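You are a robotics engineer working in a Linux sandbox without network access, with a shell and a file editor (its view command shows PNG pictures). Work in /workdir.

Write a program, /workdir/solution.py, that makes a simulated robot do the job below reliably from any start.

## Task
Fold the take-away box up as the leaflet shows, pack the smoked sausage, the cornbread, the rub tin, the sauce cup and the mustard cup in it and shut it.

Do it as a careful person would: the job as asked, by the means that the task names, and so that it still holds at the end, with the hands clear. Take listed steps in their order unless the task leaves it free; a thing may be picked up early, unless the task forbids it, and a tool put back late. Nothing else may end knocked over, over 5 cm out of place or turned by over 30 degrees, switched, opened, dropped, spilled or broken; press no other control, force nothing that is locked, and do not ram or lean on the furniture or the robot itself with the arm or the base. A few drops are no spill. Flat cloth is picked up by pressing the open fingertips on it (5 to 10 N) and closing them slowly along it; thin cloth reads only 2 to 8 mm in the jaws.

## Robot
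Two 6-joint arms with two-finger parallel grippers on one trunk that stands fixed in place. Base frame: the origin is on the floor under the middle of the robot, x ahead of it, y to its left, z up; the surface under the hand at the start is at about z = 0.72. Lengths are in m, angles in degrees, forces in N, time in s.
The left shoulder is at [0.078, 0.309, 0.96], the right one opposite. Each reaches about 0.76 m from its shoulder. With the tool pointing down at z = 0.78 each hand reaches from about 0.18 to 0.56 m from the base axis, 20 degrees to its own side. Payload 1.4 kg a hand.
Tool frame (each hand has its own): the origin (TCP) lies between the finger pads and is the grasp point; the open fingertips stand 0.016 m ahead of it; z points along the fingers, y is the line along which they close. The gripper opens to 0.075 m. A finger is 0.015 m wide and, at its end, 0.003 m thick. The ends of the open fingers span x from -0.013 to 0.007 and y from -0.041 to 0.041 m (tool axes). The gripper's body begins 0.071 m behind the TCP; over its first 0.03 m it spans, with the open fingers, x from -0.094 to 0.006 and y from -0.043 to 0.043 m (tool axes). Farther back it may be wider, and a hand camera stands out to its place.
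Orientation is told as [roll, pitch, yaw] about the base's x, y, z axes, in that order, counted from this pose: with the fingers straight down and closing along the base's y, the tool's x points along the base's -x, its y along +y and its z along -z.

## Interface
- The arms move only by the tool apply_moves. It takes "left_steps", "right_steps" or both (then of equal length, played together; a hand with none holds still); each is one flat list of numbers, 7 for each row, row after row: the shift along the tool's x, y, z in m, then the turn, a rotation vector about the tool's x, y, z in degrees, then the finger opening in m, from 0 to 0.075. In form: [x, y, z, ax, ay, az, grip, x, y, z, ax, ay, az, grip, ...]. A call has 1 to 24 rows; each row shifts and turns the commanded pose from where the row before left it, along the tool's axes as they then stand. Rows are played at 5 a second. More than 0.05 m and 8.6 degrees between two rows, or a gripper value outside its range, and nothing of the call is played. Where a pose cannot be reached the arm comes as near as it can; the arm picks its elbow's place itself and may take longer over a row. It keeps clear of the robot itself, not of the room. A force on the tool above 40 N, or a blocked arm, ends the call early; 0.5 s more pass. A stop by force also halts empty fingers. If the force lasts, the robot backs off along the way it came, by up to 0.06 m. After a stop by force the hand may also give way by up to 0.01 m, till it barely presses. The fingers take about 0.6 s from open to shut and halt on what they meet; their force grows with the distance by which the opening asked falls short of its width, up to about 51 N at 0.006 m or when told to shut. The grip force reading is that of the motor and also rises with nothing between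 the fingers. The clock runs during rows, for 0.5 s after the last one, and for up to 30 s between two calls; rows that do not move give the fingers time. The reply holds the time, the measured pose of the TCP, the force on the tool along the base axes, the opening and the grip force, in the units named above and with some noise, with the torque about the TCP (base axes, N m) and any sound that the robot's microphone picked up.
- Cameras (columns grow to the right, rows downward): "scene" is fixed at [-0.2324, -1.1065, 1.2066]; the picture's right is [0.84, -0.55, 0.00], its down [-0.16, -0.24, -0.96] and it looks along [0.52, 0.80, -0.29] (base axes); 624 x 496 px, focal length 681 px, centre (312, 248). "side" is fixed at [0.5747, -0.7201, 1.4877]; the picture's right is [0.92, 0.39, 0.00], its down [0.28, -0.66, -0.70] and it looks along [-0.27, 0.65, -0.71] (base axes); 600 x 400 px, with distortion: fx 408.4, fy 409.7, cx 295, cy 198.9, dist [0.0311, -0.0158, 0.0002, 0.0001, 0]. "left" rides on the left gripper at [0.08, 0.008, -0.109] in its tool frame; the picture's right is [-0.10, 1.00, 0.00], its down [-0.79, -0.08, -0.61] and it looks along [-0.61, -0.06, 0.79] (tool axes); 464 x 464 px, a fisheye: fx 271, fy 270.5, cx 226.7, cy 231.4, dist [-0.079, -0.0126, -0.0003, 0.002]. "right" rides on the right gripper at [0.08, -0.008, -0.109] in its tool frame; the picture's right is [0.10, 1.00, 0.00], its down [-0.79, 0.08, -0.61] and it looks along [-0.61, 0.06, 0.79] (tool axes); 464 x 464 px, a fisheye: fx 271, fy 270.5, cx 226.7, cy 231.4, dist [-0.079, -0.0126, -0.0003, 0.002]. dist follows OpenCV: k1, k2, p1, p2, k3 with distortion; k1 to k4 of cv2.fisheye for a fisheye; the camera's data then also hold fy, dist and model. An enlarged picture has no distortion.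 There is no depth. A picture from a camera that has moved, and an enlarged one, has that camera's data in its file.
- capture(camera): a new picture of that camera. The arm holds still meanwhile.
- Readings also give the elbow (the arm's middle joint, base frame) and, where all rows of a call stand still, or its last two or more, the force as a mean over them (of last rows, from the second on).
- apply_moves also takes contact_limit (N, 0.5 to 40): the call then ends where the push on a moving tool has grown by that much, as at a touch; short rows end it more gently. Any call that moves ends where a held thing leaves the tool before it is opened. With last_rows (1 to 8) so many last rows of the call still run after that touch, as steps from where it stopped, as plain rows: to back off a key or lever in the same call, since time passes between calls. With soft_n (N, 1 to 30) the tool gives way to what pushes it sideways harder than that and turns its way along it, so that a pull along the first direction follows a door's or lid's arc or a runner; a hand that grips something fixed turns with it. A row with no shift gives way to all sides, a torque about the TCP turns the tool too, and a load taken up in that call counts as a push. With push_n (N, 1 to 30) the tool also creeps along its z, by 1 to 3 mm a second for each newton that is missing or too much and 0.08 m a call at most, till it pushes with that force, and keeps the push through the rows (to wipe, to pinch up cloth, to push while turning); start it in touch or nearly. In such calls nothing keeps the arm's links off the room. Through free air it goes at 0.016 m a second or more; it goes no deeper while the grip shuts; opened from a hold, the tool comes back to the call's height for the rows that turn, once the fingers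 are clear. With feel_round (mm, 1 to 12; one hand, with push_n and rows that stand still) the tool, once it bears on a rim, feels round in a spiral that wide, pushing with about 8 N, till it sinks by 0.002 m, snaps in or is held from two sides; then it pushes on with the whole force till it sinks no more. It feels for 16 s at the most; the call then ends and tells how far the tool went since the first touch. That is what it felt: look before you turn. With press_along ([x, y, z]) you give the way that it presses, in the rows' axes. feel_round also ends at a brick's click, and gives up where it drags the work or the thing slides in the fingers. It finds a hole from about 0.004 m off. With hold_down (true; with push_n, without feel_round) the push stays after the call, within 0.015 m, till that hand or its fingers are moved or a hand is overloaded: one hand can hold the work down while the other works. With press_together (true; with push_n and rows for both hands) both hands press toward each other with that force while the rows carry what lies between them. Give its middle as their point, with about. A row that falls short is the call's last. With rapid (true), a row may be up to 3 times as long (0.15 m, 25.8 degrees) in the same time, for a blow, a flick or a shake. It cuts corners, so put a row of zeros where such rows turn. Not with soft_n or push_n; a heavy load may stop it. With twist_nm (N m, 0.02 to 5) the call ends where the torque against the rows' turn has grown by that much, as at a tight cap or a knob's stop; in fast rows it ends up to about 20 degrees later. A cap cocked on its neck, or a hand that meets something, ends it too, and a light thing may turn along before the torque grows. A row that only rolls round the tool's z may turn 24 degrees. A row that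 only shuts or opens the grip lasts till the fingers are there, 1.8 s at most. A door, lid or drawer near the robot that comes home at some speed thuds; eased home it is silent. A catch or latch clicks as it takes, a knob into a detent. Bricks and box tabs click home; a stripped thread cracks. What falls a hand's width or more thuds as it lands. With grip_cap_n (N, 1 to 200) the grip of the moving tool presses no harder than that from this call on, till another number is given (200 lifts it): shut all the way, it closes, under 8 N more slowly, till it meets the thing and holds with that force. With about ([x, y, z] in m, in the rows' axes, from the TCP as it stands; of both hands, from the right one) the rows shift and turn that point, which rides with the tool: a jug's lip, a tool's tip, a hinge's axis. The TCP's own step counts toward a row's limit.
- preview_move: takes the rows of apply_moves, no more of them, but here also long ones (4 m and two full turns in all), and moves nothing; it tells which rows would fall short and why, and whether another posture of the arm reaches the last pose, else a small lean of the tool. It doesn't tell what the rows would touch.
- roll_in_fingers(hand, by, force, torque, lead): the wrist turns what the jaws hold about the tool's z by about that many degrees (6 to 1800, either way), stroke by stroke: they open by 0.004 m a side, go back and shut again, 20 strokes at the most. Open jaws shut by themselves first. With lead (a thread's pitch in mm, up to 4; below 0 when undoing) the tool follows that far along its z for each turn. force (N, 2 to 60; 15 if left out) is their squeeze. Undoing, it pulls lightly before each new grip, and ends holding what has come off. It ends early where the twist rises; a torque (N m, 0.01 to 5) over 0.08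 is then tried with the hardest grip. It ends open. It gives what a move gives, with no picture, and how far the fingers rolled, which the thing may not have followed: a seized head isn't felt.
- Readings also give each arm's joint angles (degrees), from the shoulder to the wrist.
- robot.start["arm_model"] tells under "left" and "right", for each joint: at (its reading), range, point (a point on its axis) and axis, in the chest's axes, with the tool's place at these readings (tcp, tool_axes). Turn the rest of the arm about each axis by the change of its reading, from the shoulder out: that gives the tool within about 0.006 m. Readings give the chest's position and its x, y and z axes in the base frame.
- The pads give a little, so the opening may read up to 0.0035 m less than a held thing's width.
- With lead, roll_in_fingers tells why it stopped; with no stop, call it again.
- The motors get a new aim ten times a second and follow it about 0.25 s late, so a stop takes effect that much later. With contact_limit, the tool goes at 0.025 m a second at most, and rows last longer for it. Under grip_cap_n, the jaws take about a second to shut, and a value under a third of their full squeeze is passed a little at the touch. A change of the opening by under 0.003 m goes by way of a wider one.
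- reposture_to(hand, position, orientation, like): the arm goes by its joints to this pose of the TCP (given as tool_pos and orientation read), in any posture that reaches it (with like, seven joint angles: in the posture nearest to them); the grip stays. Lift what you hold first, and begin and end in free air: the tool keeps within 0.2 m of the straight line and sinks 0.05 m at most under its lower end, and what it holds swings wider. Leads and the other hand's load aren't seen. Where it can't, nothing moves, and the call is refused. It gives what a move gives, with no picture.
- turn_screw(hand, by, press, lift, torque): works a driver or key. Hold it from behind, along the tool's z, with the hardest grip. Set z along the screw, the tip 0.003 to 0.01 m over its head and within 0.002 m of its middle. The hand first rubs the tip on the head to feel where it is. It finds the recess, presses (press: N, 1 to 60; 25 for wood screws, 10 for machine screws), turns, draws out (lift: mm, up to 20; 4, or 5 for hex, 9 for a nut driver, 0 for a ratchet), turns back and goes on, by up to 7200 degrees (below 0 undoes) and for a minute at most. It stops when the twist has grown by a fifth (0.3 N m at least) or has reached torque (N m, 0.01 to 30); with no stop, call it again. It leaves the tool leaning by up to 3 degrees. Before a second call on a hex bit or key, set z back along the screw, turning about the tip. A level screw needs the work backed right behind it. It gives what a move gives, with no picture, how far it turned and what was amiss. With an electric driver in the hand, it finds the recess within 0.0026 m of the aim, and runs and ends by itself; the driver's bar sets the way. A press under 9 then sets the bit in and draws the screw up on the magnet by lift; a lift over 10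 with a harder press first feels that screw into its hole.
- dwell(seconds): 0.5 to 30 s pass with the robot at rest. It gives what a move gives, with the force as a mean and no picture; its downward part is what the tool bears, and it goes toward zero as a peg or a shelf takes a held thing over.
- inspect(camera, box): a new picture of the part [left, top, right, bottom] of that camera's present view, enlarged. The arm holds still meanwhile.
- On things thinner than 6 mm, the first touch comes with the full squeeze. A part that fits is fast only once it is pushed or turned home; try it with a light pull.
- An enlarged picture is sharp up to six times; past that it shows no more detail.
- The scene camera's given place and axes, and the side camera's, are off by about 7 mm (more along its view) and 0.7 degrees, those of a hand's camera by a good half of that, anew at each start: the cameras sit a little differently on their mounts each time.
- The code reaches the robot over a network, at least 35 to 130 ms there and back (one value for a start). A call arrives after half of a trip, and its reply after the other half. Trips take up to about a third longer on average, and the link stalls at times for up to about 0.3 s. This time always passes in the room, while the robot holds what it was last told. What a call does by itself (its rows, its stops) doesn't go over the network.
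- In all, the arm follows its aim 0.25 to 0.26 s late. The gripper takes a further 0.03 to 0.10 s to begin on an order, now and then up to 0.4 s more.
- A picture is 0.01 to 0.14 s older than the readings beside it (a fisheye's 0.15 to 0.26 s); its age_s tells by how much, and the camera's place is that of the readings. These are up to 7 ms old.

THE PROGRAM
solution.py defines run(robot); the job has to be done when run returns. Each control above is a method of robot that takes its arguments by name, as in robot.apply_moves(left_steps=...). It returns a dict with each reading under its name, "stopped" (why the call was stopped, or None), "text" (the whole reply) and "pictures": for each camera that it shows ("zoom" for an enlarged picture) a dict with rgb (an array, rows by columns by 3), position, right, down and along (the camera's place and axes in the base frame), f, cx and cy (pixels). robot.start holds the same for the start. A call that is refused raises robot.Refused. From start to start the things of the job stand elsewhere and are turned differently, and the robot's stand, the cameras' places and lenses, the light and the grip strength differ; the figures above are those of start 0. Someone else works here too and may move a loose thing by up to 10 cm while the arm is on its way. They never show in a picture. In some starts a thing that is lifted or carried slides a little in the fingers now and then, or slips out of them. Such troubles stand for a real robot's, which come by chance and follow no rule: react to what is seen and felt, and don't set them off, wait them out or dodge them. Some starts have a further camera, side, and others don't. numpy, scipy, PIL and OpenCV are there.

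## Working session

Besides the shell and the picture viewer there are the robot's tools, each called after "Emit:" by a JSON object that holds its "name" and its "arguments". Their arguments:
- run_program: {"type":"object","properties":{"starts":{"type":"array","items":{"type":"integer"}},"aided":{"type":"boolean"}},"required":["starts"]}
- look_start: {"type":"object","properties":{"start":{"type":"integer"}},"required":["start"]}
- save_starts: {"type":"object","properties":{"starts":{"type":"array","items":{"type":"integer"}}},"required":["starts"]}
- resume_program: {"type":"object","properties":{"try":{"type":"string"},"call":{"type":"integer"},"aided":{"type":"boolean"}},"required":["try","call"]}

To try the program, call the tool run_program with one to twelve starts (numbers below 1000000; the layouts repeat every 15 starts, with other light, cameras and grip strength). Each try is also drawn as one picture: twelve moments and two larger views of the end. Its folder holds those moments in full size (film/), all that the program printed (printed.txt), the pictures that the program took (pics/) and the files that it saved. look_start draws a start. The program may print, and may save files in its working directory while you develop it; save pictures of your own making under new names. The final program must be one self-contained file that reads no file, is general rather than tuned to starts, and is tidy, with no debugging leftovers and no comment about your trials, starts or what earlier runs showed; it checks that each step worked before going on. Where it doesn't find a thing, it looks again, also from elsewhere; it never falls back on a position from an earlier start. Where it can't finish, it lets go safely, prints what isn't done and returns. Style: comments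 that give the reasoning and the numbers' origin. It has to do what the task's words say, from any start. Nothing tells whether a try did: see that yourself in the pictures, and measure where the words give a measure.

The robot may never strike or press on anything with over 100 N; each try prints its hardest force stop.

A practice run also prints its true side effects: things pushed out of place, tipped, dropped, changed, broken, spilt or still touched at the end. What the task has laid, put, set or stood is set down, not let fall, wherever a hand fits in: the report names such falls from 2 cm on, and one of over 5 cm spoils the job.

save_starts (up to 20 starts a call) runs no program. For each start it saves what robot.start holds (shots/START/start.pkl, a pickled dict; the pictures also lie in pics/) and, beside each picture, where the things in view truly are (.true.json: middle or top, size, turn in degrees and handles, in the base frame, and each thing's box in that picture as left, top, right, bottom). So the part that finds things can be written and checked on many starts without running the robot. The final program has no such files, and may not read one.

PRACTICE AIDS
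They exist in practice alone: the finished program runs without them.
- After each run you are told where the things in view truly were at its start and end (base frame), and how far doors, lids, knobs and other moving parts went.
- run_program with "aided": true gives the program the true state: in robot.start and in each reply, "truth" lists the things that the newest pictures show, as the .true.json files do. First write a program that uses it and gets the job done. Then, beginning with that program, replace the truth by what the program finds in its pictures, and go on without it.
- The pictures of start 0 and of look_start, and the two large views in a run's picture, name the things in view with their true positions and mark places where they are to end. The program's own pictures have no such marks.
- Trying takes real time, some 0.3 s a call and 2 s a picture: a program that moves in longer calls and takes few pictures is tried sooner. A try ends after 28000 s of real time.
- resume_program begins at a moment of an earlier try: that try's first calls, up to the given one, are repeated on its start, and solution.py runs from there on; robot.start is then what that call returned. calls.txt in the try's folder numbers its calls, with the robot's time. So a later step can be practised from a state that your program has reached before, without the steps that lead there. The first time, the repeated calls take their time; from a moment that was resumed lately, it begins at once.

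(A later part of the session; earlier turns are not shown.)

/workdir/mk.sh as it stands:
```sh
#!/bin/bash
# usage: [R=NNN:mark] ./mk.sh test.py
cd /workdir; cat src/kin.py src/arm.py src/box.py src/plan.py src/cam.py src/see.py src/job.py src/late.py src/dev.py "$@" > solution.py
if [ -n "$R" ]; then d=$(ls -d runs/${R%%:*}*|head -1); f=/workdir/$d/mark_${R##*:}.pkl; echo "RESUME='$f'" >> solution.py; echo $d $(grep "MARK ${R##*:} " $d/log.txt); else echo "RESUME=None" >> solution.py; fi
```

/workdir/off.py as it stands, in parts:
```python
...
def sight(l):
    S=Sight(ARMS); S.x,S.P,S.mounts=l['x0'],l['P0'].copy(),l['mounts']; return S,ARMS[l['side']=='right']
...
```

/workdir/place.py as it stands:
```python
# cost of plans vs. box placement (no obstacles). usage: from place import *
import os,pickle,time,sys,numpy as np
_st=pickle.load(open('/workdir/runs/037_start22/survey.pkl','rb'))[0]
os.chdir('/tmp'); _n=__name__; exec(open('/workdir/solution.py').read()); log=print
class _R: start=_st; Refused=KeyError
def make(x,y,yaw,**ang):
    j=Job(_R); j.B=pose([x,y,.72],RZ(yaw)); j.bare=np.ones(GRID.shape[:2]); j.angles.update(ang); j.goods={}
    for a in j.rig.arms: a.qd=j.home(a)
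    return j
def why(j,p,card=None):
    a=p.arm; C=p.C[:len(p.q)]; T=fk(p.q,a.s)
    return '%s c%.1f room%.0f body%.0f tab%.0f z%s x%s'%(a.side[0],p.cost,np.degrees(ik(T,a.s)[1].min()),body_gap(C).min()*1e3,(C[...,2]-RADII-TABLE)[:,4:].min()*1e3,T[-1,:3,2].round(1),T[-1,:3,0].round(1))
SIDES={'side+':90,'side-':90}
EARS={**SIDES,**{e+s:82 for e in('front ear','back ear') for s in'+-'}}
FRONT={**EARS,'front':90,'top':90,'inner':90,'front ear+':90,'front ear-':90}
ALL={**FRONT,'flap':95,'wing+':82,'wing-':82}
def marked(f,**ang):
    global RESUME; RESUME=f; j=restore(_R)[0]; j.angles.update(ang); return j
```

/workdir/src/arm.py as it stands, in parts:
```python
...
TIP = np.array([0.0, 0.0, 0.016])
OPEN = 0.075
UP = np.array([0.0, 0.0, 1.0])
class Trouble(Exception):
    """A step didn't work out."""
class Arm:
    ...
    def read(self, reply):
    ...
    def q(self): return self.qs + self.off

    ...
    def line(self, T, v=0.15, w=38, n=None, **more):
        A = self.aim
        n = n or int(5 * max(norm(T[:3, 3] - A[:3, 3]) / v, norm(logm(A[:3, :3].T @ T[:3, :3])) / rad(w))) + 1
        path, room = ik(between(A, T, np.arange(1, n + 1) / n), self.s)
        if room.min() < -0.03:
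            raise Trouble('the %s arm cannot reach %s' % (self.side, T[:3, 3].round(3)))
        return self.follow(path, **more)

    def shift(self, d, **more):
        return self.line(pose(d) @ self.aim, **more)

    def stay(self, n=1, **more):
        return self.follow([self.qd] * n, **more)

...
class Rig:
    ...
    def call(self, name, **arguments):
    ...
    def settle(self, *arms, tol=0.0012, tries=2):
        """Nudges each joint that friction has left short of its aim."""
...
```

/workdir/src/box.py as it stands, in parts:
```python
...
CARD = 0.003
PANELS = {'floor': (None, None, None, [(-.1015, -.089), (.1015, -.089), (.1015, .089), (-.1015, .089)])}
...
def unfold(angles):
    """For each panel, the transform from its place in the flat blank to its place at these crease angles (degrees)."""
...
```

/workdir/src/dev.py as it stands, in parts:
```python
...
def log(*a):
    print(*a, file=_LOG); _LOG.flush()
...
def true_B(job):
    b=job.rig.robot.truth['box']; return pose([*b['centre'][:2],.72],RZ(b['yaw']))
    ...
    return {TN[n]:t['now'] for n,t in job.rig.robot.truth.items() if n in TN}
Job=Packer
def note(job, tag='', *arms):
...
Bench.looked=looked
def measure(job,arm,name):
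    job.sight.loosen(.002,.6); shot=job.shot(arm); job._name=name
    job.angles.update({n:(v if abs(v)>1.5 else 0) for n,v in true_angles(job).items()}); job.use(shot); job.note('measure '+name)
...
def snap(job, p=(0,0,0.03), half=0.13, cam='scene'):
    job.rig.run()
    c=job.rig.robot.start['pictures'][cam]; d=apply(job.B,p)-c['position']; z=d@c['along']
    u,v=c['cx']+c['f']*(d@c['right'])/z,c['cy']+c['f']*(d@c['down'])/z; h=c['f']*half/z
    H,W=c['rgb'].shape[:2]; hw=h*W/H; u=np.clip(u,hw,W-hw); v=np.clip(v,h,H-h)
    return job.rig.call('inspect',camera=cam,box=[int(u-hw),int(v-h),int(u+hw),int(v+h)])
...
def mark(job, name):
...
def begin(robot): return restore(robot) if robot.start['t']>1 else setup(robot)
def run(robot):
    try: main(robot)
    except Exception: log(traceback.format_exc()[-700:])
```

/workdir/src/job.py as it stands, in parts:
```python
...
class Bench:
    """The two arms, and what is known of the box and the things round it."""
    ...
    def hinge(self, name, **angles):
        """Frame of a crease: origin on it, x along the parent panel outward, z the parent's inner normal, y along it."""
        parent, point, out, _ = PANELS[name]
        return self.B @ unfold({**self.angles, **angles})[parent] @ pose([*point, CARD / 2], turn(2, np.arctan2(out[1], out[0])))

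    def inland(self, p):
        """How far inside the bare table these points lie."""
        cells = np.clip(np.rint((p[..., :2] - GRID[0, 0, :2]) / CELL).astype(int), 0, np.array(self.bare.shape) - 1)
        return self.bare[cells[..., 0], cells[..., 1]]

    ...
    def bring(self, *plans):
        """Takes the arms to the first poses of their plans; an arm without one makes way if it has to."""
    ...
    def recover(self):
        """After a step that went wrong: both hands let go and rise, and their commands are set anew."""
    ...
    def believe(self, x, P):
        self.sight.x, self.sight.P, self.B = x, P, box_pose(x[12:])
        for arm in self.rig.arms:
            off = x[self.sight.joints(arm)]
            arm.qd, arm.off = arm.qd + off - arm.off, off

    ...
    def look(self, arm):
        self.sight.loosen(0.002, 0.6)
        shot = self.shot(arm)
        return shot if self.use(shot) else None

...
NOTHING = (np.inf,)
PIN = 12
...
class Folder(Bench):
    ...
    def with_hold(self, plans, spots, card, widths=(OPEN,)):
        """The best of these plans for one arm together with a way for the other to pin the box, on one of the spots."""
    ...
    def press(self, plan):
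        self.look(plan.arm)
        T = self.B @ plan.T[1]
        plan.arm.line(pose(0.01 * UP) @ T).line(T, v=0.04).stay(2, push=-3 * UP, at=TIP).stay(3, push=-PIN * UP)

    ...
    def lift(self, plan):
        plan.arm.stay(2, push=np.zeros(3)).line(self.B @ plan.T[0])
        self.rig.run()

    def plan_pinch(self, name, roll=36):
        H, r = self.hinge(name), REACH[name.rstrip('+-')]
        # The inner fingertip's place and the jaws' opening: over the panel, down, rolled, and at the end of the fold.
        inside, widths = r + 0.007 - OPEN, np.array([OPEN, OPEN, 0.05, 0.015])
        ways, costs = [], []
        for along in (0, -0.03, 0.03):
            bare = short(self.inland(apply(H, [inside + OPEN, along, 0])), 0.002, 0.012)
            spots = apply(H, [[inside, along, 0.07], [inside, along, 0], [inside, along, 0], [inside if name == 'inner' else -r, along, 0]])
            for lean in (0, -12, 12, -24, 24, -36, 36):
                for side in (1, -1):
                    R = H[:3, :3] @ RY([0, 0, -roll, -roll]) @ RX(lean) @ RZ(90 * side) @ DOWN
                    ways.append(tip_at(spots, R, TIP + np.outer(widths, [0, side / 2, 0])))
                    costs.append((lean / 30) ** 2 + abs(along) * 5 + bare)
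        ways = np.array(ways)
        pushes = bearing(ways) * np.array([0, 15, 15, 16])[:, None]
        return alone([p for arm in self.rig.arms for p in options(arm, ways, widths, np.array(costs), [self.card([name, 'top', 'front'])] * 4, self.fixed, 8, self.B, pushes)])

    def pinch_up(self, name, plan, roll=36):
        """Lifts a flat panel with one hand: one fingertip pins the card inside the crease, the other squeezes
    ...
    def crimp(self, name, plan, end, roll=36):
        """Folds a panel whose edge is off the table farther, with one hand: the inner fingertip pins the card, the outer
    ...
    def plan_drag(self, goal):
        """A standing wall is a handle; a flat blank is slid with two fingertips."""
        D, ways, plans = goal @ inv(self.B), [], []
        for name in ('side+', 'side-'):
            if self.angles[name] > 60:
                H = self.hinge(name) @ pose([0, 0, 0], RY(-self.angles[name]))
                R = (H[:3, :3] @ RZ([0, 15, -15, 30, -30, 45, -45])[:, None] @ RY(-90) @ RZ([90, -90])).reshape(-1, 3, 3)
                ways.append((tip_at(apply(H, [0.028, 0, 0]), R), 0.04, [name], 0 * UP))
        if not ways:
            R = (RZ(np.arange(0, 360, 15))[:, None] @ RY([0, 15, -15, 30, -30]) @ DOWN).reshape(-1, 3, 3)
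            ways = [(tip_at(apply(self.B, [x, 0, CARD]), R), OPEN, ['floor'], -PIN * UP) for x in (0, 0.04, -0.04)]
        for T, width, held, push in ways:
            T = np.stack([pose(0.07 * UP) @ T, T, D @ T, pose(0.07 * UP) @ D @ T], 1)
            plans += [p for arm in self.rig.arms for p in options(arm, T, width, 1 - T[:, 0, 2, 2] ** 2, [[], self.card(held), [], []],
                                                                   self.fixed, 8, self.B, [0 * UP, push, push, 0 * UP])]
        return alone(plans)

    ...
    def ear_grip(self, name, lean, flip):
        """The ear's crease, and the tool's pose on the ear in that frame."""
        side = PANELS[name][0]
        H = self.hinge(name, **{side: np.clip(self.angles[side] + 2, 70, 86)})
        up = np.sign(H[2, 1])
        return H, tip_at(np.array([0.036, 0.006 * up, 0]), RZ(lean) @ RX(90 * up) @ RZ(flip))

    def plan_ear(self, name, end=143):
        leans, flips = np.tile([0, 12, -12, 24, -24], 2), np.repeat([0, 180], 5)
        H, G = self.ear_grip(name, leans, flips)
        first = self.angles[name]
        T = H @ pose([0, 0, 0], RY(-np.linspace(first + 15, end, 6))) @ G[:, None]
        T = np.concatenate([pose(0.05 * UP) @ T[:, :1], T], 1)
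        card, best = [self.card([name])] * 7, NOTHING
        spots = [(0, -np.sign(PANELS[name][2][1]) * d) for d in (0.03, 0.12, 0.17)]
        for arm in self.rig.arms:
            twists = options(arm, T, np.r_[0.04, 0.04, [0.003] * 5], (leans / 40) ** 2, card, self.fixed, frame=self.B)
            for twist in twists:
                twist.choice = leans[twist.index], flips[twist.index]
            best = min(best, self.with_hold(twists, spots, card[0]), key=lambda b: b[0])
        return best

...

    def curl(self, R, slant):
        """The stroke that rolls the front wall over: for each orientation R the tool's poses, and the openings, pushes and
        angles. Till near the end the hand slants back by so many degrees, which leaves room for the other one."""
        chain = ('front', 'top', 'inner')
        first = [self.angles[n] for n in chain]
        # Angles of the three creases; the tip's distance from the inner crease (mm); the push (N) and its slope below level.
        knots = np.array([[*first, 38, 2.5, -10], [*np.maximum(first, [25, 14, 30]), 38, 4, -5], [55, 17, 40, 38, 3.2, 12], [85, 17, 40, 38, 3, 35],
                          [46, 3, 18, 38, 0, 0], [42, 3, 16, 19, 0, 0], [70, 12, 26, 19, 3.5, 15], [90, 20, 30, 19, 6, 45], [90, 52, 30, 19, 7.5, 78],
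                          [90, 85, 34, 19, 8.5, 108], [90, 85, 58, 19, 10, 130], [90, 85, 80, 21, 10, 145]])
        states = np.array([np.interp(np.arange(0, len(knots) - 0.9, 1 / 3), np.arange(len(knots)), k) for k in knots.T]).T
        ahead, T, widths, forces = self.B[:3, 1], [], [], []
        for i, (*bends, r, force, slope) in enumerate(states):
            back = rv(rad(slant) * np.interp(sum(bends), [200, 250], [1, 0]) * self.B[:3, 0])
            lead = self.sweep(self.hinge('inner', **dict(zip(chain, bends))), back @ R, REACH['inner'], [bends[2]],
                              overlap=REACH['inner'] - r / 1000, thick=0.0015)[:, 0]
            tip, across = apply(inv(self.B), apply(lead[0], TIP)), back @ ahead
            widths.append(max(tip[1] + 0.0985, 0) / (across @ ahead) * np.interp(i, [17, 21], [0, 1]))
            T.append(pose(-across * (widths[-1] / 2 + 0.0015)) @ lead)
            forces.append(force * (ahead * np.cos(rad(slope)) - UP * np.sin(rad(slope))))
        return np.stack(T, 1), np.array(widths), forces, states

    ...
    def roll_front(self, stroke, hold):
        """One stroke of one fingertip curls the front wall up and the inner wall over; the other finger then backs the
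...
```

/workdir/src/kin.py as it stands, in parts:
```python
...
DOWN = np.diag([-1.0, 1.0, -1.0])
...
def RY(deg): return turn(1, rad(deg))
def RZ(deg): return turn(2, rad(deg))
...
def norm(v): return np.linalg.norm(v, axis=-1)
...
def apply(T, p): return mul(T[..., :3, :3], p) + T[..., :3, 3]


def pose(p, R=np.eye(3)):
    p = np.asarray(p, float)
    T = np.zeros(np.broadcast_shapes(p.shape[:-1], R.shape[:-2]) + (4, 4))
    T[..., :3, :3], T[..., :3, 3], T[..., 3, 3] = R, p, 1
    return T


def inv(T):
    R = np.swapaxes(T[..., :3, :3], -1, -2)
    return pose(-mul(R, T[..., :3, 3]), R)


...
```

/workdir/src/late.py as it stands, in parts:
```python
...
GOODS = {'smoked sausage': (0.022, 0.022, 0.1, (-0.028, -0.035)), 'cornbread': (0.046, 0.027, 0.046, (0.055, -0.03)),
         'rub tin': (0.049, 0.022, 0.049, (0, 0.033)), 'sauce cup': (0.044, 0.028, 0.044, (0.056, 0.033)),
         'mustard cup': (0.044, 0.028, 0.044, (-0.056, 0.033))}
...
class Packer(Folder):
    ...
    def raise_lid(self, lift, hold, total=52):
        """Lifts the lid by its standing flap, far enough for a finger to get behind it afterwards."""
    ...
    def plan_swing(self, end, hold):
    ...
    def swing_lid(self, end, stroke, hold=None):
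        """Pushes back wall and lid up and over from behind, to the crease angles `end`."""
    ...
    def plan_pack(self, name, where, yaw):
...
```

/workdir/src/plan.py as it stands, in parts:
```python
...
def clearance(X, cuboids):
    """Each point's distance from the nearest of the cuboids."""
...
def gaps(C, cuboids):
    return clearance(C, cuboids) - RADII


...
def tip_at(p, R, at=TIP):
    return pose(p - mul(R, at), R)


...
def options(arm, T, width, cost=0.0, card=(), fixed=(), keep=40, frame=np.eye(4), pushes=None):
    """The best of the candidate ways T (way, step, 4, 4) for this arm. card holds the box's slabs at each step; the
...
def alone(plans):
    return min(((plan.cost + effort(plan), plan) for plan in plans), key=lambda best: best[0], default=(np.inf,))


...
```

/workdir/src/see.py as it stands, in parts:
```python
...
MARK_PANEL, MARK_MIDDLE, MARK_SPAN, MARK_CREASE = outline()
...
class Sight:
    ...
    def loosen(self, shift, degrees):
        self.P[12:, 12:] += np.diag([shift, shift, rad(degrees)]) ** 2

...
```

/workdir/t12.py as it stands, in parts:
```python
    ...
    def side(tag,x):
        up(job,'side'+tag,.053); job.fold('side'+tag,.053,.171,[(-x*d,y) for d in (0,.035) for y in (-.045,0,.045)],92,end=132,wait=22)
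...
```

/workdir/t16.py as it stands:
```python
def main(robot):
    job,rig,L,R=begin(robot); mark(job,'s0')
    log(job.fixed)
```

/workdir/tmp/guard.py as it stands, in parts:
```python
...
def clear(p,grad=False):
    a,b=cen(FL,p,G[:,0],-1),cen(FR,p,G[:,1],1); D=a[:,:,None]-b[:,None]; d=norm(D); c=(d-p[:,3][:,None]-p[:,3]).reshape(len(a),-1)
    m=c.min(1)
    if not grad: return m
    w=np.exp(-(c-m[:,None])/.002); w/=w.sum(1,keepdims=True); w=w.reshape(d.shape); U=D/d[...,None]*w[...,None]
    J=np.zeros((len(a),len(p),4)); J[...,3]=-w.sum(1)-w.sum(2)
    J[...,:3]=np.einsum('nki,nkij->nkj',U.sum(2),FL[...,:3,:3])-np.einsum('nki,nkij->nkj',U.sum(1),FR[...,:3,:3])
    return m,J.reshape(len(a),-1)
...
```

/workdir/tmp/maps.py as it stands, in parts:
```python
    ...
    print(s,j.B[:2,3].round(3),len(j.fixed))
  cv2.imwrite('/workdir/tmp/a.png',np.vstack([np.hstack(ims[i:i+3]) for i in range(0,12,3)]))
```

```bash
cd /workdir; python3 - <<'E'
s=open('src/job.py').read()
a=s.index('    def plan_ear'); b=s.index('    def curl')
s=s[:a]+'''    def plan_ear(self, name):
        """The wrist hasn't the travel for every twist, so an ear that stands back may be straightened first."""
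        leans, flips = np.tile([0, 12, -12, 24, -24], 2), np.repeat([0, 180], 5)
        H, G = self.ear_grip(name, leans, flips)
        first, card, best = self.angles[name], [self.card([name])] * 7, NOTHING
        spots = [(0, -np.sign(PANELS[name][2][1]) * d) for d in (0.03, 0.12, 0.17)]
        for end, toll in ((143, 0), (75, 1.5))[:1 + (first < 0)]:
            T = H @ pose([0, 0, 0], RY(-np.linspace(first + 20, end, 6))) @ G[:, None]
            T = np.concatenate([pose(0.05 * UP) @ T[:, :1], T], 1)
            for arm in self.rig.arms:
                twists = options(arm, T, np.r_[0.04, 0.04, [0.003] * 5], toll + (leans / 40) ** 2, card, self.fixed, frame=self.B)
                for twist in twists:
                    twist.choice = leans[twist.index], flips[twist.index], end
                best = min(best, self.with_hold([twist for twist in twists if twist.cost < best[0]], spots, card[0]), key=lambda b: b[0])
        return best

    def fold_ear(self, name, twist, hold):
        """Grips an ear from above and twists it round its crease; a push would tip the side wall in instead."""
        arm, (*choice, end) = twist.arm, twist.choice
        self.bring(hold, twist)
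        self.press(hold)
        self.measure(arm, name)
        (H, G), first = self.ear_grip(name, *choice), self.angles[name]
        at = lambda a: H @ pose([0, 0, 0], RY(-a)) @ G
        arm.line(tip_at(apply(at(first + 5), TIP), at(first + 20)[:3, :3]), v=0.1)
        self.rig.settle(arm)
        self.note('ready', arm, hold.arm)
        arm.line(at(first + 20), n=3, grip=0.0).stay(1)
        for a in np.linspace(first + 20, end, int((end - first) / 8))[1:]:
            arm.line(at(a), n=1)
        self.rig.run()
        self.note('twisted', arm)
        if end > 120:
            self.rig.call('dwell', seconds=4)
        kept = 0.58 * end if end > 120 else 0.25 * end
        for a in np.linspace(end, kept, 9)[1:]:
            arm.line(at(a), n=1)
        arm.stay(1, grip=0.025).shift(0.05 * UP)
        self.rig.run()
        self.lift(hold)
        self.angles[name] = kept
        self.measure(arm, name)

'''+s[b:]
s=s.replace("side = PANELS[name][0]\n        H = self.hinge(name, **{side: np.clip(self.angles[side] + 2, 70, 86)})","side = PANELS[name][0]\n        H = self.hinge(name, **{side: np.clip(self.angles[side] + 2, 70, 87)})")
open('src/job.py','w').write(s)
E
cat > src/main.py <<'E'


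# ---------------------------------------------------------------- the job, step by step

EARS = ('front ear+', 'front ear-', 'back ear+', 'back ear-')
# The leaflet's steps. Within one the order is free. For each part: the angles it is to leave, and the least that will do.
STEPS = [{'side+': ({'side+': 93}, 90), 'side-': ({'side-': 93}, 90)},
         {ear: ({ear: 82}, 62) for ear in EARS},
         {'edge': ({'inner': 11}, 8)},
         {'front': ({'front': 90, 'top': 90, 'inner': 90}, 255)},
         {'flap': ({'flap': 95}, 90)},
         {'wing+': ({'wing+': 88}, 84), 'wing-': ({'wing-': 88}, 84)},
         {'raise': ({'back': 11, 'lid': 11}, 14)},
         {'swing': ({'back': 42, 'lid': 25}, 55)}]
FOLD_TO = {'side': 165, 'wing': 160, 'flap': 162}
GOOD = 3.0


class Job(Packer):
    def plan(self, part):
        if part in EARS:
            return self.plan_ear(part)
        special = {'edge': lambda: self.plan_pinch('inner'), 'front': self.plan_front, 'raise': self.plan_raise,
                   'swing': lambda: self.plan_swing((75, 45), True)}
        return special.get(part, lambda: self.plan_pinch(part))()

    def reached(self, part):
        goal, least = next(step[part] for step in STEPS if part in step)
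        return sum(self.angles[name] for name in (('front', 'top', 'inner') if part == 'edge' else goal)) >= least

    def slides(self, shifts, turns):
        """Those poses near the present one to which the box can be slid straight, clear of all else and well on the table."""
        places = unfold(self.angles)
        rim = apply(np.array([places[name] for name in MARK_PANEL[~MARK_CREASE]]), MARK_MIDDLE[~MARK_CREASE])
        at = lambda t: pose(self.B[:3, 3] + t * np.c_[shifts, np.zeros(len(shifts))], RZ(t * turns) @ self.B[:3, :3])
        room = [clearance(apply(at(t)[:, None], rim), self.fixed).min(1) for t in (0, 0.33, 0.67, 1)]
        # The floor has to bear the pins, and the blank's middle, which lies toward the lid, must not come near the edge.
        borne = self.inland(apply(at(1)[:, None], [[0, -0.05, 0], [0, 0.12, 0]])).min(1) > 0.055
        return borne & (np.min(room[1:3], 0) > np.minimum(room[0], 0) - 0.004) & (room[3] > np.minimum(room[0], 0.004)), at(1)

    def place_for(self, parts, later):
        """The pose of the box from which one of these parts can be done well, and as many as may be of the others and the
        later ones, each given with the angles that it will start from."""
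        B, angles, rng = self.B, self.angles, np.random.default_rng(0)

        def cost(goal, part, state, rough=True):
            self.B, self.angles, self.rough = goal, state, rough
            try:
                return self.plan(part)[0]
            finally:
                self.B, self.angles, self.rough = B, angles, False

        tried, centres = [], np.zeros((1, 3))
        for spread, count in (([0.09, 0.1, 20], 110), ([0.025, 0.03, 8], 50), ([0.012, 0.015, 4], 25)):
            moves = centres[rng.integers(len(centres), size=2000)] + rng.normal(size=(2000, 3)) * spread
            free, goals = self.slides(moves[:, :2], moves[:, 2])
            for move, goal in list(zip(moves[free], goals[free]))[:count]:
                costs = np.sort([min(cost(goal, part, angles), 60) for part in parts])
                score = 2 * costs[0] + np.minimum(costs[1:], 2 * GOOD).sum() / 2 + 3 * norm(move[:2]) + abs(move[2]) / 80
                for part, state in later:
                    score += min(cost(goal, part, state) if score < min(tried, default=[np.inf])[0] + 3 else np.inf, 2 * GOOD) / 3
                tried.append((score, *move))
            centres = np.array(sorted(tried)[:4] or [(0, 0, 0, 0)])[:, 1:]
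        best = NOTHING
        for _, *move in sorted(tried)[:8]:
            goal = self.slides(np.array([move[:2]]), np.array(move[2:]))[1][0]
            drag = self.plan_drag(goal)
            best = min(best, (min(cost(goal, part, angles, False) for part in parts) + drag[0] / 3, goal, *drag[1:]), key=lambda b: b[0])
            if best[0] < GOOD:
                break
        return best

    def choose(self, parts, later):
        """The part that goes best and its plans, after moving the box if none goes well where it lies."""
        for moves_left in (2, 1, 0):
            best, part = min(((self.plan(part), part) for part in parts), key=lambda b: b[0][0])
            log('PLAN', part, '%.1f' % best[0], [p.arm.side[0] for p in best[1:]])
            if best[0] < GOOD or not moves_left:
                break
            better = self.place_for(parts, later)
            log('PLACE %.1f' % better[0], *([better[1][:2, 3].round(3), np.degrees(np.arctan2(better[1][1, 0], better[1][0, 0])).round()] if better[1:] else []))
            if better[0] > best[0] - 1.5:
                break
            self.drag(*better[1:])
        if best[0] > 30:
            raise Trouble('no way is found to fold the ' + part)
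        return part, best[1:]

    def crease(self, name, plan):
        """Pinches a panel up, and folds it on pass by pass."""
        self.bring(plan)
        self.look(plan.arm)
        for _ in range(7):
            if self.angles[name] < 11:
                self.pinch_up(name, plan)
            else:
                self.crimp(name, plan, FOLD_TO[name.rstrip('+-')])
            if self.reached(name):
                return

    def do(self, part, plans):
        if part in EARS:
            self.fold_ear(part, *plans)
        elif part == 'edge':
            self.bring(*plans)
            self.look(plans[0].arm)
            self.pinch_up('inner', *plans)
        elif part == 'front':
            self.roll_front(*plans)
        elif part == 'raise':
            self.raise_lid(*plans)
        elif part == 'swing':
            self.swing_lid((75, 45), *plans)
        else:
            self.crease(part, *plans)

    def ahead(self, i):
        """The next few parts after step i, each with the angles that it will start from."""
        state, later = dict(self.angles), []
        for k, step in enumerate(STEPS[i:]):
            later += [(part, dict(state)) for part in step if k]
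            for goal, _ in step.values():
                state.update(goal)
        return later[:4]

    def fold_up(self, i):
        step = STEPS[i]
        for _ in range(2 * len(step) + 2):
            parts = [part for part in step if not self.reached(part)]
            if not parts:
                return
            try:
                self.do(*self.choose(parts, self.ahead(i)))
            except Trouble as trouble:
                log('TROUBLE', trouble)
                if 'no way is found' in str(trouble):
                    raise
                self.recover()
                self.sight.loosen(0.01, 3)
                for arm in self.rig.arms:
                    self.measure(arm, 'floor')
        if not all(map(self.reached, step)):
            raise Trouble('not folded far enough: ' + ', '.join(part for part in step if not self.reached(part)))
E
sed -i 's/^Job=Packer$//' src/dev.py; sed -i 's#src/late.py src/dev.py#src/late.py src/main.py src/dev.py#' mk.sh; ./mk.sh t16.py
cat > tmp/p10.py <<'E'
import sys; sys.path.insert(0,'/workdir'); sys.path.insert(0,'/workdir/tmp')
from place import *
import place,cv2
def drag(j,goal,plan): j.B=goal; j.hist.append(goal)
Job.drag=drag
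out=[]
def lg(*a): out.append(' '.join(map(str,a)))
place.log=lg
for s in sys.argv[1:]:
    j=marked('/workdir/runs/049_start%s/mark_s0.pkl'%s); j.hist=[]; j.goods={}; t=time.time(); out.clear()
    for i,step in enumerate(STEPS):
        parts=list(step)
        while parts:
            try: part,plans=j.choose(parts,j.ahead(i))
            except Trouble as e: out.append('FAIL'); part=parts[0]; plans=[]
            for p in plans: p.arm.qd=p.q[0]
            if part in EARS and plans and plans[0].choice[-1]<100: j.angles[part]=15; continue
            j.angles.update(step[part][0]); parts.remove(part)
            if 'side' in part: j.angles.update({'front ear'+part[-1]:-40,'back ear'+part[-1]:-40})
    print('==',s,'%.0fs'%(time.time()-t),'; '.join(out).replace('PLAN ','').replace("'",'').replace(', ','').replace(' ear','E'),flush=True)
E
sed -i 's/^SIDES=/SIDES=/; s/^EARS=/EARS_=/; s/\*\*EARS,/**EARS_,/' place.py
(python3 tmp/p10.py 0 2 3 4 5 8 > tmp/o1.txt 2>&1 &  python3 tmp/p10.py 9 10 11 12 13 14 > tmp/o2.txt 2>&1; wait); cat tmp/o1.txt tmp/o2.txt
```

```text
== 0 55s side+ 0.8 [r]; side- 1.5 [r]; frontE+ 0.3 [lr]; backE- 0.5 [rl]; backE+ 1.7 [rl]; backE+ 1.5 [rl]; frontE- inf []; PLACE 0.7 [0.398 0.051] 176.0; frontE- 0.6 [lr]; edge 4.1 [l]; PLACE 4.1 [0.408 0.068] 173.0; front 1.4 [lr]; flap 0.1 [r]; wing- 0.2 [r]; wing+ 0.4 [r]; raise 1.6 [rl]; swing 3.0 [rl]; PLACE 2.6 [0.407 0.027] -167.0
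== 2 104s side+ 1.3 [r]; side- 135.6 [r]; PLACE 0.6 [ 0.4  -0.03] 177.0; side- 0.6 [r]; backE- 0.2 [rl]; backE+ 3.2 [rl]; PLACE 0.7 [ 0.422 -0.014] -175.0; frontE- 0.7 [lr]; frontE+ 2.5 [lr]; frontE+ 0.3 [lr]; backE+ 23.5 [lr]; PLACE 0.6 [ 0.397 -0.037] -164.0; backE+ 0.5 [rl]; edge 4.1 [l]; PLACE 4.1 [0.471 0.032] 172.0; front 1.3 [lr]; flap 0.6 [r]; wing+ 0.8 [r]; wing- inf []; PLACE 0.1 [ 0.371 -0.023] -175.0; wing- 0.1 [r]; raise 1.2 [rl]; swing 2.6 [rl]
== 3 95s side+ inf []; PLACE 0.2 [ 0.369 -0.1  ] 6.0; side+ 0.1 [r]; side- 251.4 [r]; PLACE 0.5 [ 0.426 -0.054] 36.0; side- 0.3 [l]; frontE- 0.6 [rl]; backE+ 1.7 [lr]; backE- 2.2 [lr]; backE- 27.3 [rl]; PLACE 0.3 [ 0.374 -0.108] -4.0; backE- 0.3 [lr]; frontE+ 0.4 [rl]; backE+ 12.5 [rl]; PLACE 0.4 [ 0.376 -0.105] 12.0; backE+ 0.4 [lr]; edge 4.1 [r]; PLACE 4.1 [ 0.495 -0.108] 14.0; front 1.2 [rl]; flap 0.9 [l]; wing+ 0.2 [l]; wing- 416.8 [l]; PLACE 1.0 [ 0.458 -0.066] 2.0; wing- 1.0 [l]; raise 1.6 [lr]; swing 2.8 [lr]
== 4 64s side- 0.1 [l]; side+ 64.4 [l]; PLACE 0.3 [ 0.389 -0.013] -169.0; side+ 0.3 [l]; frontE- 0.3 [lr]; backE- 0.6 [rl]; backE+ 1.9 [rl]; frontE+ 2.3 [lr]; frontE+ 0.4 [lr]; edge 4.1 [l]; PLACE 4.2 [0.416 0.024] 176.0; front 1.3 [lr]; flap 2.1 [r]; wing+ 0.6 [r]; wing- 100.0 [r]; PLACE 0.2 [ 0.362 -0.012] -173.0; wing- 0.1 [r]; raise 1.1 [rl]; swing 2.6 [rl]
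== 5 97s side+ 0.9 [l]; side- 21.0 [l]; PLACE 0.6 [0.405 0.029] -173.0; side- 0.6 [l]; frontE- 0.2 [lr]; frontE+ 2.5 [lr]; frontE+ 0.2 [lr]; backE+ 42.5 [lr]; PLACE 0.6 [0.399 0.01 ] -178.0; backE- 0.5 [rl]; backE+ 22.1 [rl]; PLACE 2.5 [0.419 0.015] 175.0; backE+ 2.5 [rl]; backE+ 0.5 [rl]; edge 4.4 [l]; PLACE 4.1 [0.385 0.015] -174.0; front 2.4 [lr]; flap 0.3 [r]; wing- 0.2 [r]; wing+ 0.5 [r]; raise 1.5 [rl]; swing 2.7 [rl]
== 8 100s side+ 1.6 [l]; side- inf []; PLACE 0.6 [ 0.396 -0.025] 177.0; side- 0.5 [r]; backE- 0.2 [rl]; frontE- 0.8 [lr]; backE+ 3.2 [rl]; PLACE 3.1 [0.434 0.012] -175.0; backE+ 0.3 [rl]; frontE+ 22.2 [lr]; PLACE 0.4 [0.521 0.068] 165.0; frontE+ 0.4 [lr]; edge 4.1 [l]; PLACE 4.1 [0.503 0.033] 166.0; front 2.2 [lr]; flap 0.3 [r]; wing- 0.5 [r]; wing+ 0.5 [r]; raise inf []; PLACE 0.6 [ 0.484 -0.005] -174.0; raise 0.6 [rl]; swing 2.6 [rl]
== 9 75s side+ 1.0 [l]; side- inf []; PLACE 0.4 [0.381 0.131] 172.0; side- 0.4 [l]; frontE- 0.3 [lr]; frontE+ 0.4 [lr]; backE- 2.1 [rl]; backE+ 2.4 [rl]; backE+ 1.3 [rl]; backE- 16.8 [lr]; PLACE 9.1 [0.364 0.13 ] -178.0; backE- 9.0 [lr]; PLACE 9.2 [0.37  0.131] -177.0; edge 4.2 [l]; PLACE 4.1 [0.373 0.128] 180.0; front 1.1 [lr]; flap 0.4 [r]; wing- 0.2 [r]; wing+ 1.0 [r]; raise 51.1 [lr]; PLACE 1.3 [0.367 0.128] -164.0; raise 1.3 [rl]; swing 2.6 [rl]
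== 10 70s side- 0.3 [r]; side+ 0.2 [r]; frontE+ 0.3 [lr]; backE- 0.4 [rl]; backE+ 2.5 [rl]; backE+ 40.1 [lr]; PLACE 0.3 [0.409 0.011] -174.0; backE+ 0.3 [rl]; frontE- 0.4 [lr]; edge 4.1 [l]; PLACE 4.1 [0.47  0.045] 155.0; front 1.7 [lr]; flap 1.0 [r]; wing+ 0.9 [r]; wing- 100.8 [r]; PLACE 0.2 [0.375 0.002] -175.0; wing- 0.1 [r]; raise 1.5 [rl]; swing 2.6 [rl]
Traceback (most recent call last):
  File "/workdir/tmp/p10.py", line 14, in <module>
    try: part,plans=j.choose(parts,j.ahead(i))
                    ~~~~~~~~^^^^^^^^^^^^^^^^^^
  File "<string>", line 1468, in choose
TypeError: drag() missing 2 required positional arguments: 'goal' and 'plan'
```

```bash
cd /workdir; python3 - <<'E'
s=open('src/job.py').read()
a=s.index("        for end, toll in ((143, 0)"); b=s.index("    def fold_ear")
s=s[:a]+'''        first = max(first, 10) if self.rough else first
        twists = {arm: [] for arm in self.rig.arms}
        # How far the jaws are ahead of the ear as they close, where the twist ends, and what that choice costs.
        for lead, end, toll in ((20, 143, 0), (35, 143, 0.5), (35, 126, 1), (20, 75, 1.5))[:3 + (first < 0)]:
            T = H @ pose([0, 0, 0], RY(-np.linspace(first + lead, end, 6))) @ G[:, None]
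            T = np.concatenate([pose(0.05 * UP) @ T[:, :1], T], 1)
            for arm in self.rig.arms:
                for twist in options(arm, T, np.r_[0.04, 0.04, [0.003] * 5], toll + (leans / 40) ** 2, card, self.fixed, frame=self.B):
                    twist.choice = leans[twist.index], flips[twist.index], lead, end
                    twists[arm].append(twist)
        return min((self.with_hold(plans, spots, card[0]) for plans in twists.values()), key=lambda b: b[0])

'''+s[b:]
s=s.replace("first, card, best = self.angles[name], [self.card([name])] * 7, NOTHING","first, card = self.angles[name], [self.card([name])] * 7")
s=s.replace("arm, (*choice, end) = twist.arm","arm, (*choice, lead, end) = twist.arm").replace("first + 20","first + lead")
s=s.replace("RY([0, 15, -15, 30, -30]) @ DOWN).reshape(-1, 3, 3)\n            ways = [(tip_at(apply(self.B, [x, 0, CARD]), R), OPEN, ['floor'], -PIN * UP) for x in (0, 0.04, -0.04)]",
 "RY([0, 15, -15, 30, -30]) @ DOWN).reshape(-1, 3, 3)\n            spots = [p for p in apply(self.B, [(x, y, CARD) for x in (0, 0.05, -0.05) for y in (0, 0.08, 0.2)]) if self.inland(np.array([p, apply(D, p)])).min() > 0.045]\n            ways = [(tip_at(p, R), OPEN, list(PANELS), -PIN * UP) for p in spots]")
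s=s.replace("if not ways:\n            R","if not ways:\n            R")
open('src/job.py','w').write(s)
s=open('src/main.py').read()
s=s.replace("best = min(best, (min(cost(goal, part, angles, False) for part in parts) + drag[0] / 3, goal, *drag[1:]), key=lambda b: b[0])","if drag[0] < 30:\n                best = min(best, (min(cost(goal, part, angles, False) for part in parts) + drag[0] / 3, goal, drag[1]), key=lambda b: b[0])")
s=s.replace("if better[0] > best[0] - 1.5:","if not better[0] < best[0] - 1.5:")
open('src/main.py','w').write(s)
E
./mk.sh t16.py; cat > tmp/p9.py <<'E'
import sys; sys.path.insert(0,'/workdir')
from place import *
for sd in (88,93,97):
  j=make(.4,.03,180,**{**EARS_,'side+':sd,'side-':sd})
  for roll in (28,32,36):
    c,p=j.plan_pinch('inner',roll); cd=j.card(['inner','top','front']); print(sd,roll,why(j,p),p.index,[(gaps(p.C[i],cd)*1e3).round()[a:b].min() for i in (1,2) for a,b in ((4,8),(8,16),(16,99))])
E
python3 tmp/p9.py
```

```text
88 28 l c1.9 room45 body86 tab13 z[ 0.4  0.4 -0.8] x[-0.9  0.2 -0.4] 7 [np.float64(37.0), np.float64(25.0), np.float64(21.0), np.float64(25.0), np.float64(13.0), np.float64(8.0)]
88 32 l c1.6 room45 body86 tab12 z[ 0.4  0.5 -0.8] x[-0.9  0.2 -0.3] 7 [np.float64(37.0), np.float64(25.0), np.float64(21.0), np.float64(23.0), np.float64(13.0), np.float64(9.0)]
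88 36 l c1.4 room45 body86 tab11 z[ 0.4  0.5 -0.7] x[-0.9  0.2 -0.3] 7 [np.float64(37.0), np.float64(25.0), np.float64(21.0), np.float64(22.0), np.float64(12.0), np.float64(10.0)]
93 28 l c4.5 room40 body102 tab11 z[ 0.6  0.4 -0.7] x[-0.8  0.3 -0.5] 25 [np.float64(28.0), np.float64(25.0), np.float64(29.0), np.float64(17.0), np.float64(1.0), np.float64(12.0)]
93 32 l c5.9 room45 body86 tab12 z[ 0.4  0.5 -0.8] x[-0.9  0.2 -0.3] 7 [np.float64(37.0), np.float64(22.0), np.float64(21.0), np.float64(23.0), np.float64(9.0), np.float64(5.0)]
93 36 l c3.9 room45 body86 tab11 z[ 0.4  0.5 -0.7] x[-0.9  0.2 -0.3] 7 [np.float64(37.0), np.float64(22.0), np.float64(21.0), np.float64(22.0), np.float64(9.0), np.float64(6.0)]
97 28 l c2.7 room40 body102 tab11 z[ 0.6  0.4 -0.7] x[-0.8  0.3 -0.5] 25 [np.float64(27.0), np.float64(24.0), np.float64(28.0), np.float64(15.0), np.float64(4.0), np.float64(13.0)]
97 32 l c3.3 room40 body102 tab10 z[ 0.6  0.4 -0.7] x[-0.8  0.3 -0.5] 25 [np.float64(27.0), np.float64(24.0), np.float64(28.0), np.float64(14.0), np.float64(3.0), np.float64(13.0)]
97 36 l c7.2 room45 body86 tab11 z[ 0.4  0.5 -0.7] x[-0.9  0.2 -0.3] 7 [np.float64(35.0), np.float64(21.0), np.float64(22.0), np.float64(22.0), np.float64(6.0), np.float64(4.0)]
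```

```bash
cd /workdir; python3 - <<'E'
s=open('src/job.py').read()
s=s.replace("""        return alone([p for arm in self.rig.arms for p in options(arm, ways, widths, np.array(costs), [self.card([name, 'top', 'front'])] * 4, self.fixed, 8, self.B, pushes)])""",
"""        card = self.card([name, 'top', 'front'], **{side: min(self.angles[side], 88) for side in ('side+', 'side-')})
        return alone([p for arm in self.rig.arms for p in options(arm, ways, widths, np.array(costs), [card] * 4, self.fixed, 8, self.B, pushes)])""")
open('src/job.py','w').write(s)
s=open('src/dev.py').read()
s=s.replace("def measure(job,arm,name):",'''_use=Bench.use
def use(job,shot,least=18):
    ok=_use(job,shot,least); sp=job.rig.robot
    if 'box' in sp.fresh and job.bare is not None:
        if ok: job._G=inv(true_B(job))@job.B
        elif '_G' in job.__dict__:
            B=true_B(job)@job._G
            if norm(B[:2,3]-job.B[:2,3])>.003: log('  cheat',((B-job.B)[:2,3]*1e3).round()); job.believe(np.r_[job.sight.x[:12],B[:2,3],np.arctan2(B[1,0],B[0,0])],job.sight.P)
    return ok
Bench.use=use
def measure(job,arm,name):''')
open('src/dev.py','w').write(s)
E
cat > t17.py <<'E'
def main(robot):
    job,rig,L,R=begin(robot); st=job.__dict__.get('stage',0)
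    def pack(n):
        rig.run(); snap(job,(0,0,0),.3); T=rig.robot.truth
        job.__dict__.setdefault('goods',{}); D=job.B@inv(true_B(job)); at=lambda n:apply(D,T[n]['centre'])
        for k,g in GOODS.items():
            if k not in job.goods: job.goods[k]=(pose(at(k),RZ(T[k]['yaw'])),np.array([g[2],g[0],g[1]])/2)
        best=job.plan_pack(n,at(n)[:2],T[n]['yaw']); log('PLAN',n,best[0])
        try:
            if best[0]<30: job.pack(n,best[1])
        except Trouble as e: log('TROUBLE',e); job.recover()
    def shut():
        best=job.plan_swing((90,90),False); log('PLAN shut',best[0]); job.swing_lid((90,90),*best[1:])
    def step(i):
        if i==3:
            try: job.do(*job.choose(['front'],job.ahead(3)))
            except Trouble as e: log('TROUBLE',e); job.recover(); job.measure(L,'floor')
            snap(job,half=.15)
            if not job.reached('front'): mark(job,'nofront'); raise Trouble('front')
        else: job.fold_up(i)
    steps=[lambda i=i:step(i) for i in range(len(STEPS))]+[lambda n=n:pack(n) for n in GOODS]+[shut]
    for i in range(st,len(steps)):
        steps[i]()
        if i in (0,1,5,7,12,13): snap(job,half=.2)
        job.stage=i+1; mark(job,'s%d'%(i+1))
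E
./mk.sh t17.py
(python3 tmp/p10.py 0 3 5 9 > tmp/o1.txt 2>&1 &  python3 tmp/p10.py 11 12 13 14 > tmp/o2.txt 2>&1; wait); cat tmp/o1.txt tmp/o2.txt
```

```text
== 0 28s side+ 0.8 [r]; side- 1.5 [r]; frontE+ 0.3 [lr]; backE- 0.5 [rl]; backE+ 1.7 [rl]; backE+ 0.8 [rl]; frontE- inf []; PLACE 2.0 [0.421 0.038] 172.0; frontE- 1.9 [lr]; edge 1.6 [l]; front 1.4 [lr]; flap 0.1 [r]; wing- 0.2 [r]; wing+ 0.4 [r]; raise 1.8 [rl]; swing 3.0 [rl]
== 3 54s side+ inf []; PLACE 0.3 [ 0.421 -0.063] 38.0; side- 0.3 [l]; side+ 0.4 [l]; frontE- 0.4 [rl]; backE+ 1.2 [lr]; backE- 2.3 [lr]; backE- 3.5 [lr]; PLACE 0.3 [ 0.417 -0.11 ] 1.0; backE- 0.3 [lr]; frontE+ 0.5 [rl]; edge 1.6 [r]; front 1.4 [rl]; flap 0.1 [l]; wing+ 0.2 [l]; wing- 82.1 [l]; PLACE 1.2 [ 0.365 -0.181] -23.0; wing- 1.2 [r]; raise 1.1 [lr]; swing 2.6 [lr]
== 5 85s side+ 0.9 [l]; side- 21.0 [l]; PLACE 0.3 [0.346 0.037] -174.0; side- 0.1 [l]; frontE- 0.3 [lr]; backE- 0.5 [rl]; backE+ 30.3 [rl]; PLACE 1.4 [0.388 0.003] -172.0; backE+ 1.3 [rl]; frontE+ 2.1 [lr]; frontE+ 0.3 [lr]; edge 1.6 [l]; front 1.5 [lr]; flap 0.3 [r]; wing+ 0.6 [r]; wing- 8.8 [r]; PLACE 0.2 [ 0.374 -0.003] -175.0; wing- 0.1 [r]; raise 1.5 [rl]; swing 2.6 [rl]
== 9 64s side+ 1.0 [l]; side- inf []; PLACE 0.4 [0.361 0.087] 168.0; side- 0.4 [l]; frontE- 0.3 [lr]; backE- 0.4 [rl]; frontE+ 0.7 [lr]; backE+ 25.8 [rl]; PLACE 1.9 [0.386 0.149] -177.0; backE+ 1.9 [rl]; backE+ 0.2 [rl]; edge 1.6 [l]; front 1.6 [lr]; flap 0.6 [r]; wing- 0.2 [r]; wing+ 0.4 [r]; raise 44.3 [lr]; PLACE 0.6 [0.394 0.116] -154.0; raise 0.5 [rl]; swing 2.7 [rl]
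== 11 68s side+ inf []; PLACE 0.1 [0.398 0.158] -163.0; side- 0.1 [l]; side+ 176.0 [l]; PLACE 0.4 [0.432 0.137] -149.0; side+ 0.4 [l]; frontE- 0.5 [lr]; backE+ 1.6 [rl]; frontE+ 2.4 [lr]; frontE+ 0.5 [lr]; backE- inf []; PLACE 13.9 [0.415 0.16 ] -141.0; backE- 13.8 [lr]; PLACE inf; backE- 14.0 [lr]; PLACE 18.3 [0.393 0.163] -174.0; edge 65.2 [l]; PLACE 1.8 [0.497 0.164] 163.0; edge 1.7 [l]; front 2.8 [lr]; flap 1.2 [r]; wing- 0.4 [r]; wing+ 0.5 [r]; raise 81.4 [lr]; PLACE 1.3 [0.44 0.16] -166.0; raise 1.2 [rl]; swing 2.7 [rl]
== 12 32s side+ 0.3 [l]; side- 0.3 [l]; frontE- 0.3 [lr]; backE+ 0.5 [rl]; frontE+ 2.4 [lr]; frontE+ 0.7 [lr]; backE- inf []; PLACE 1.1 [0.362 0.054] -169.0; backE- 1.0 [rl]; edge 2.3 [l]; front 1.4 [lr]; flap 0.4 [r]; wing- 0.4 [r]; wing+ 0.7 [r]; raise 1.4 [rl]; swing 2.7 [rl]
== 13 203s side- 0.2 [l]; side+ 0.5 [l]; frontE+ inf []; PLACE 0.6 [0.379 0.255] -166.0; frontE- 0.6 [lr]; frontE+ 25.6 [lr]; PLACE 2.5 [0.376 0.255] -167.0; backE+ 2.5 [rl]; backE+ 0.8 [rl]; frontE+ 26.9 [lr]; PLACE 6.3 [0.385 0.265] -171.0; frontE+ 6.3 [lr]; PLACE 1.3 [0.395 0.252] -176.0; frontE+ 1.3 [lr]; backE- 92.0 [lr]; PLACE 45.8 [0.285 0.26 ] -134.0; backE- 45.7 [lr]; PLACE 10.5 [0.297 0.25 ] -130.0; backE- 10.4 [lr]; backE- 13.3 [lr]; PLACE 13.3 [0.285 0.255] -135.0; edge 144.6 [l]; PLACE 1.8 [0.394 0.413] -168.0; edge 1.7 [l]; front inf []; PLACE 2.1 [0.363 0.26 ] -165.0; front 2.0 [lr]; flap 1.1 [r]; wing- 0.6 [l]; wing+ 404.8 [l]; PLACE 0.4 [0.386 0.472] -173.0; wing+ 0.3 [l]; raise inf []; PLACE 24.2 [0.333 0.258] -152.0; raise 24.1 [lr]; PLACE 1.2 [0.313 0.256] -145.0; raise 1.1 [rl]; swing 2.9 [rl]
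== 14 48s side+ 0.4 [l]; side- 1.0 [l]; frontE- 0.3 [lr]; backE+ 0.9 [rl]; frontE+ 1.7 [lr]; frontE+ 0.2 [lr]; backE- inf []; PLACE inf; FAIL; edge 1.6 [l]; front 1.0 [lr]; flap 0.2 [r]; wing+ inf []; PLACE 0.2 [0.393 0.049] -178.0; wing- 0.1 [r]; wing+ 111.6 [r]; PLACE 0.8 [0.48  0.044] 173.0; wing+ 0.8 [r]; raise 2.1 [rl]; swing 2.9 [rl]
```

```bash
cd /workdir
./mk.sh t17.py
```

```text
(no output)
```

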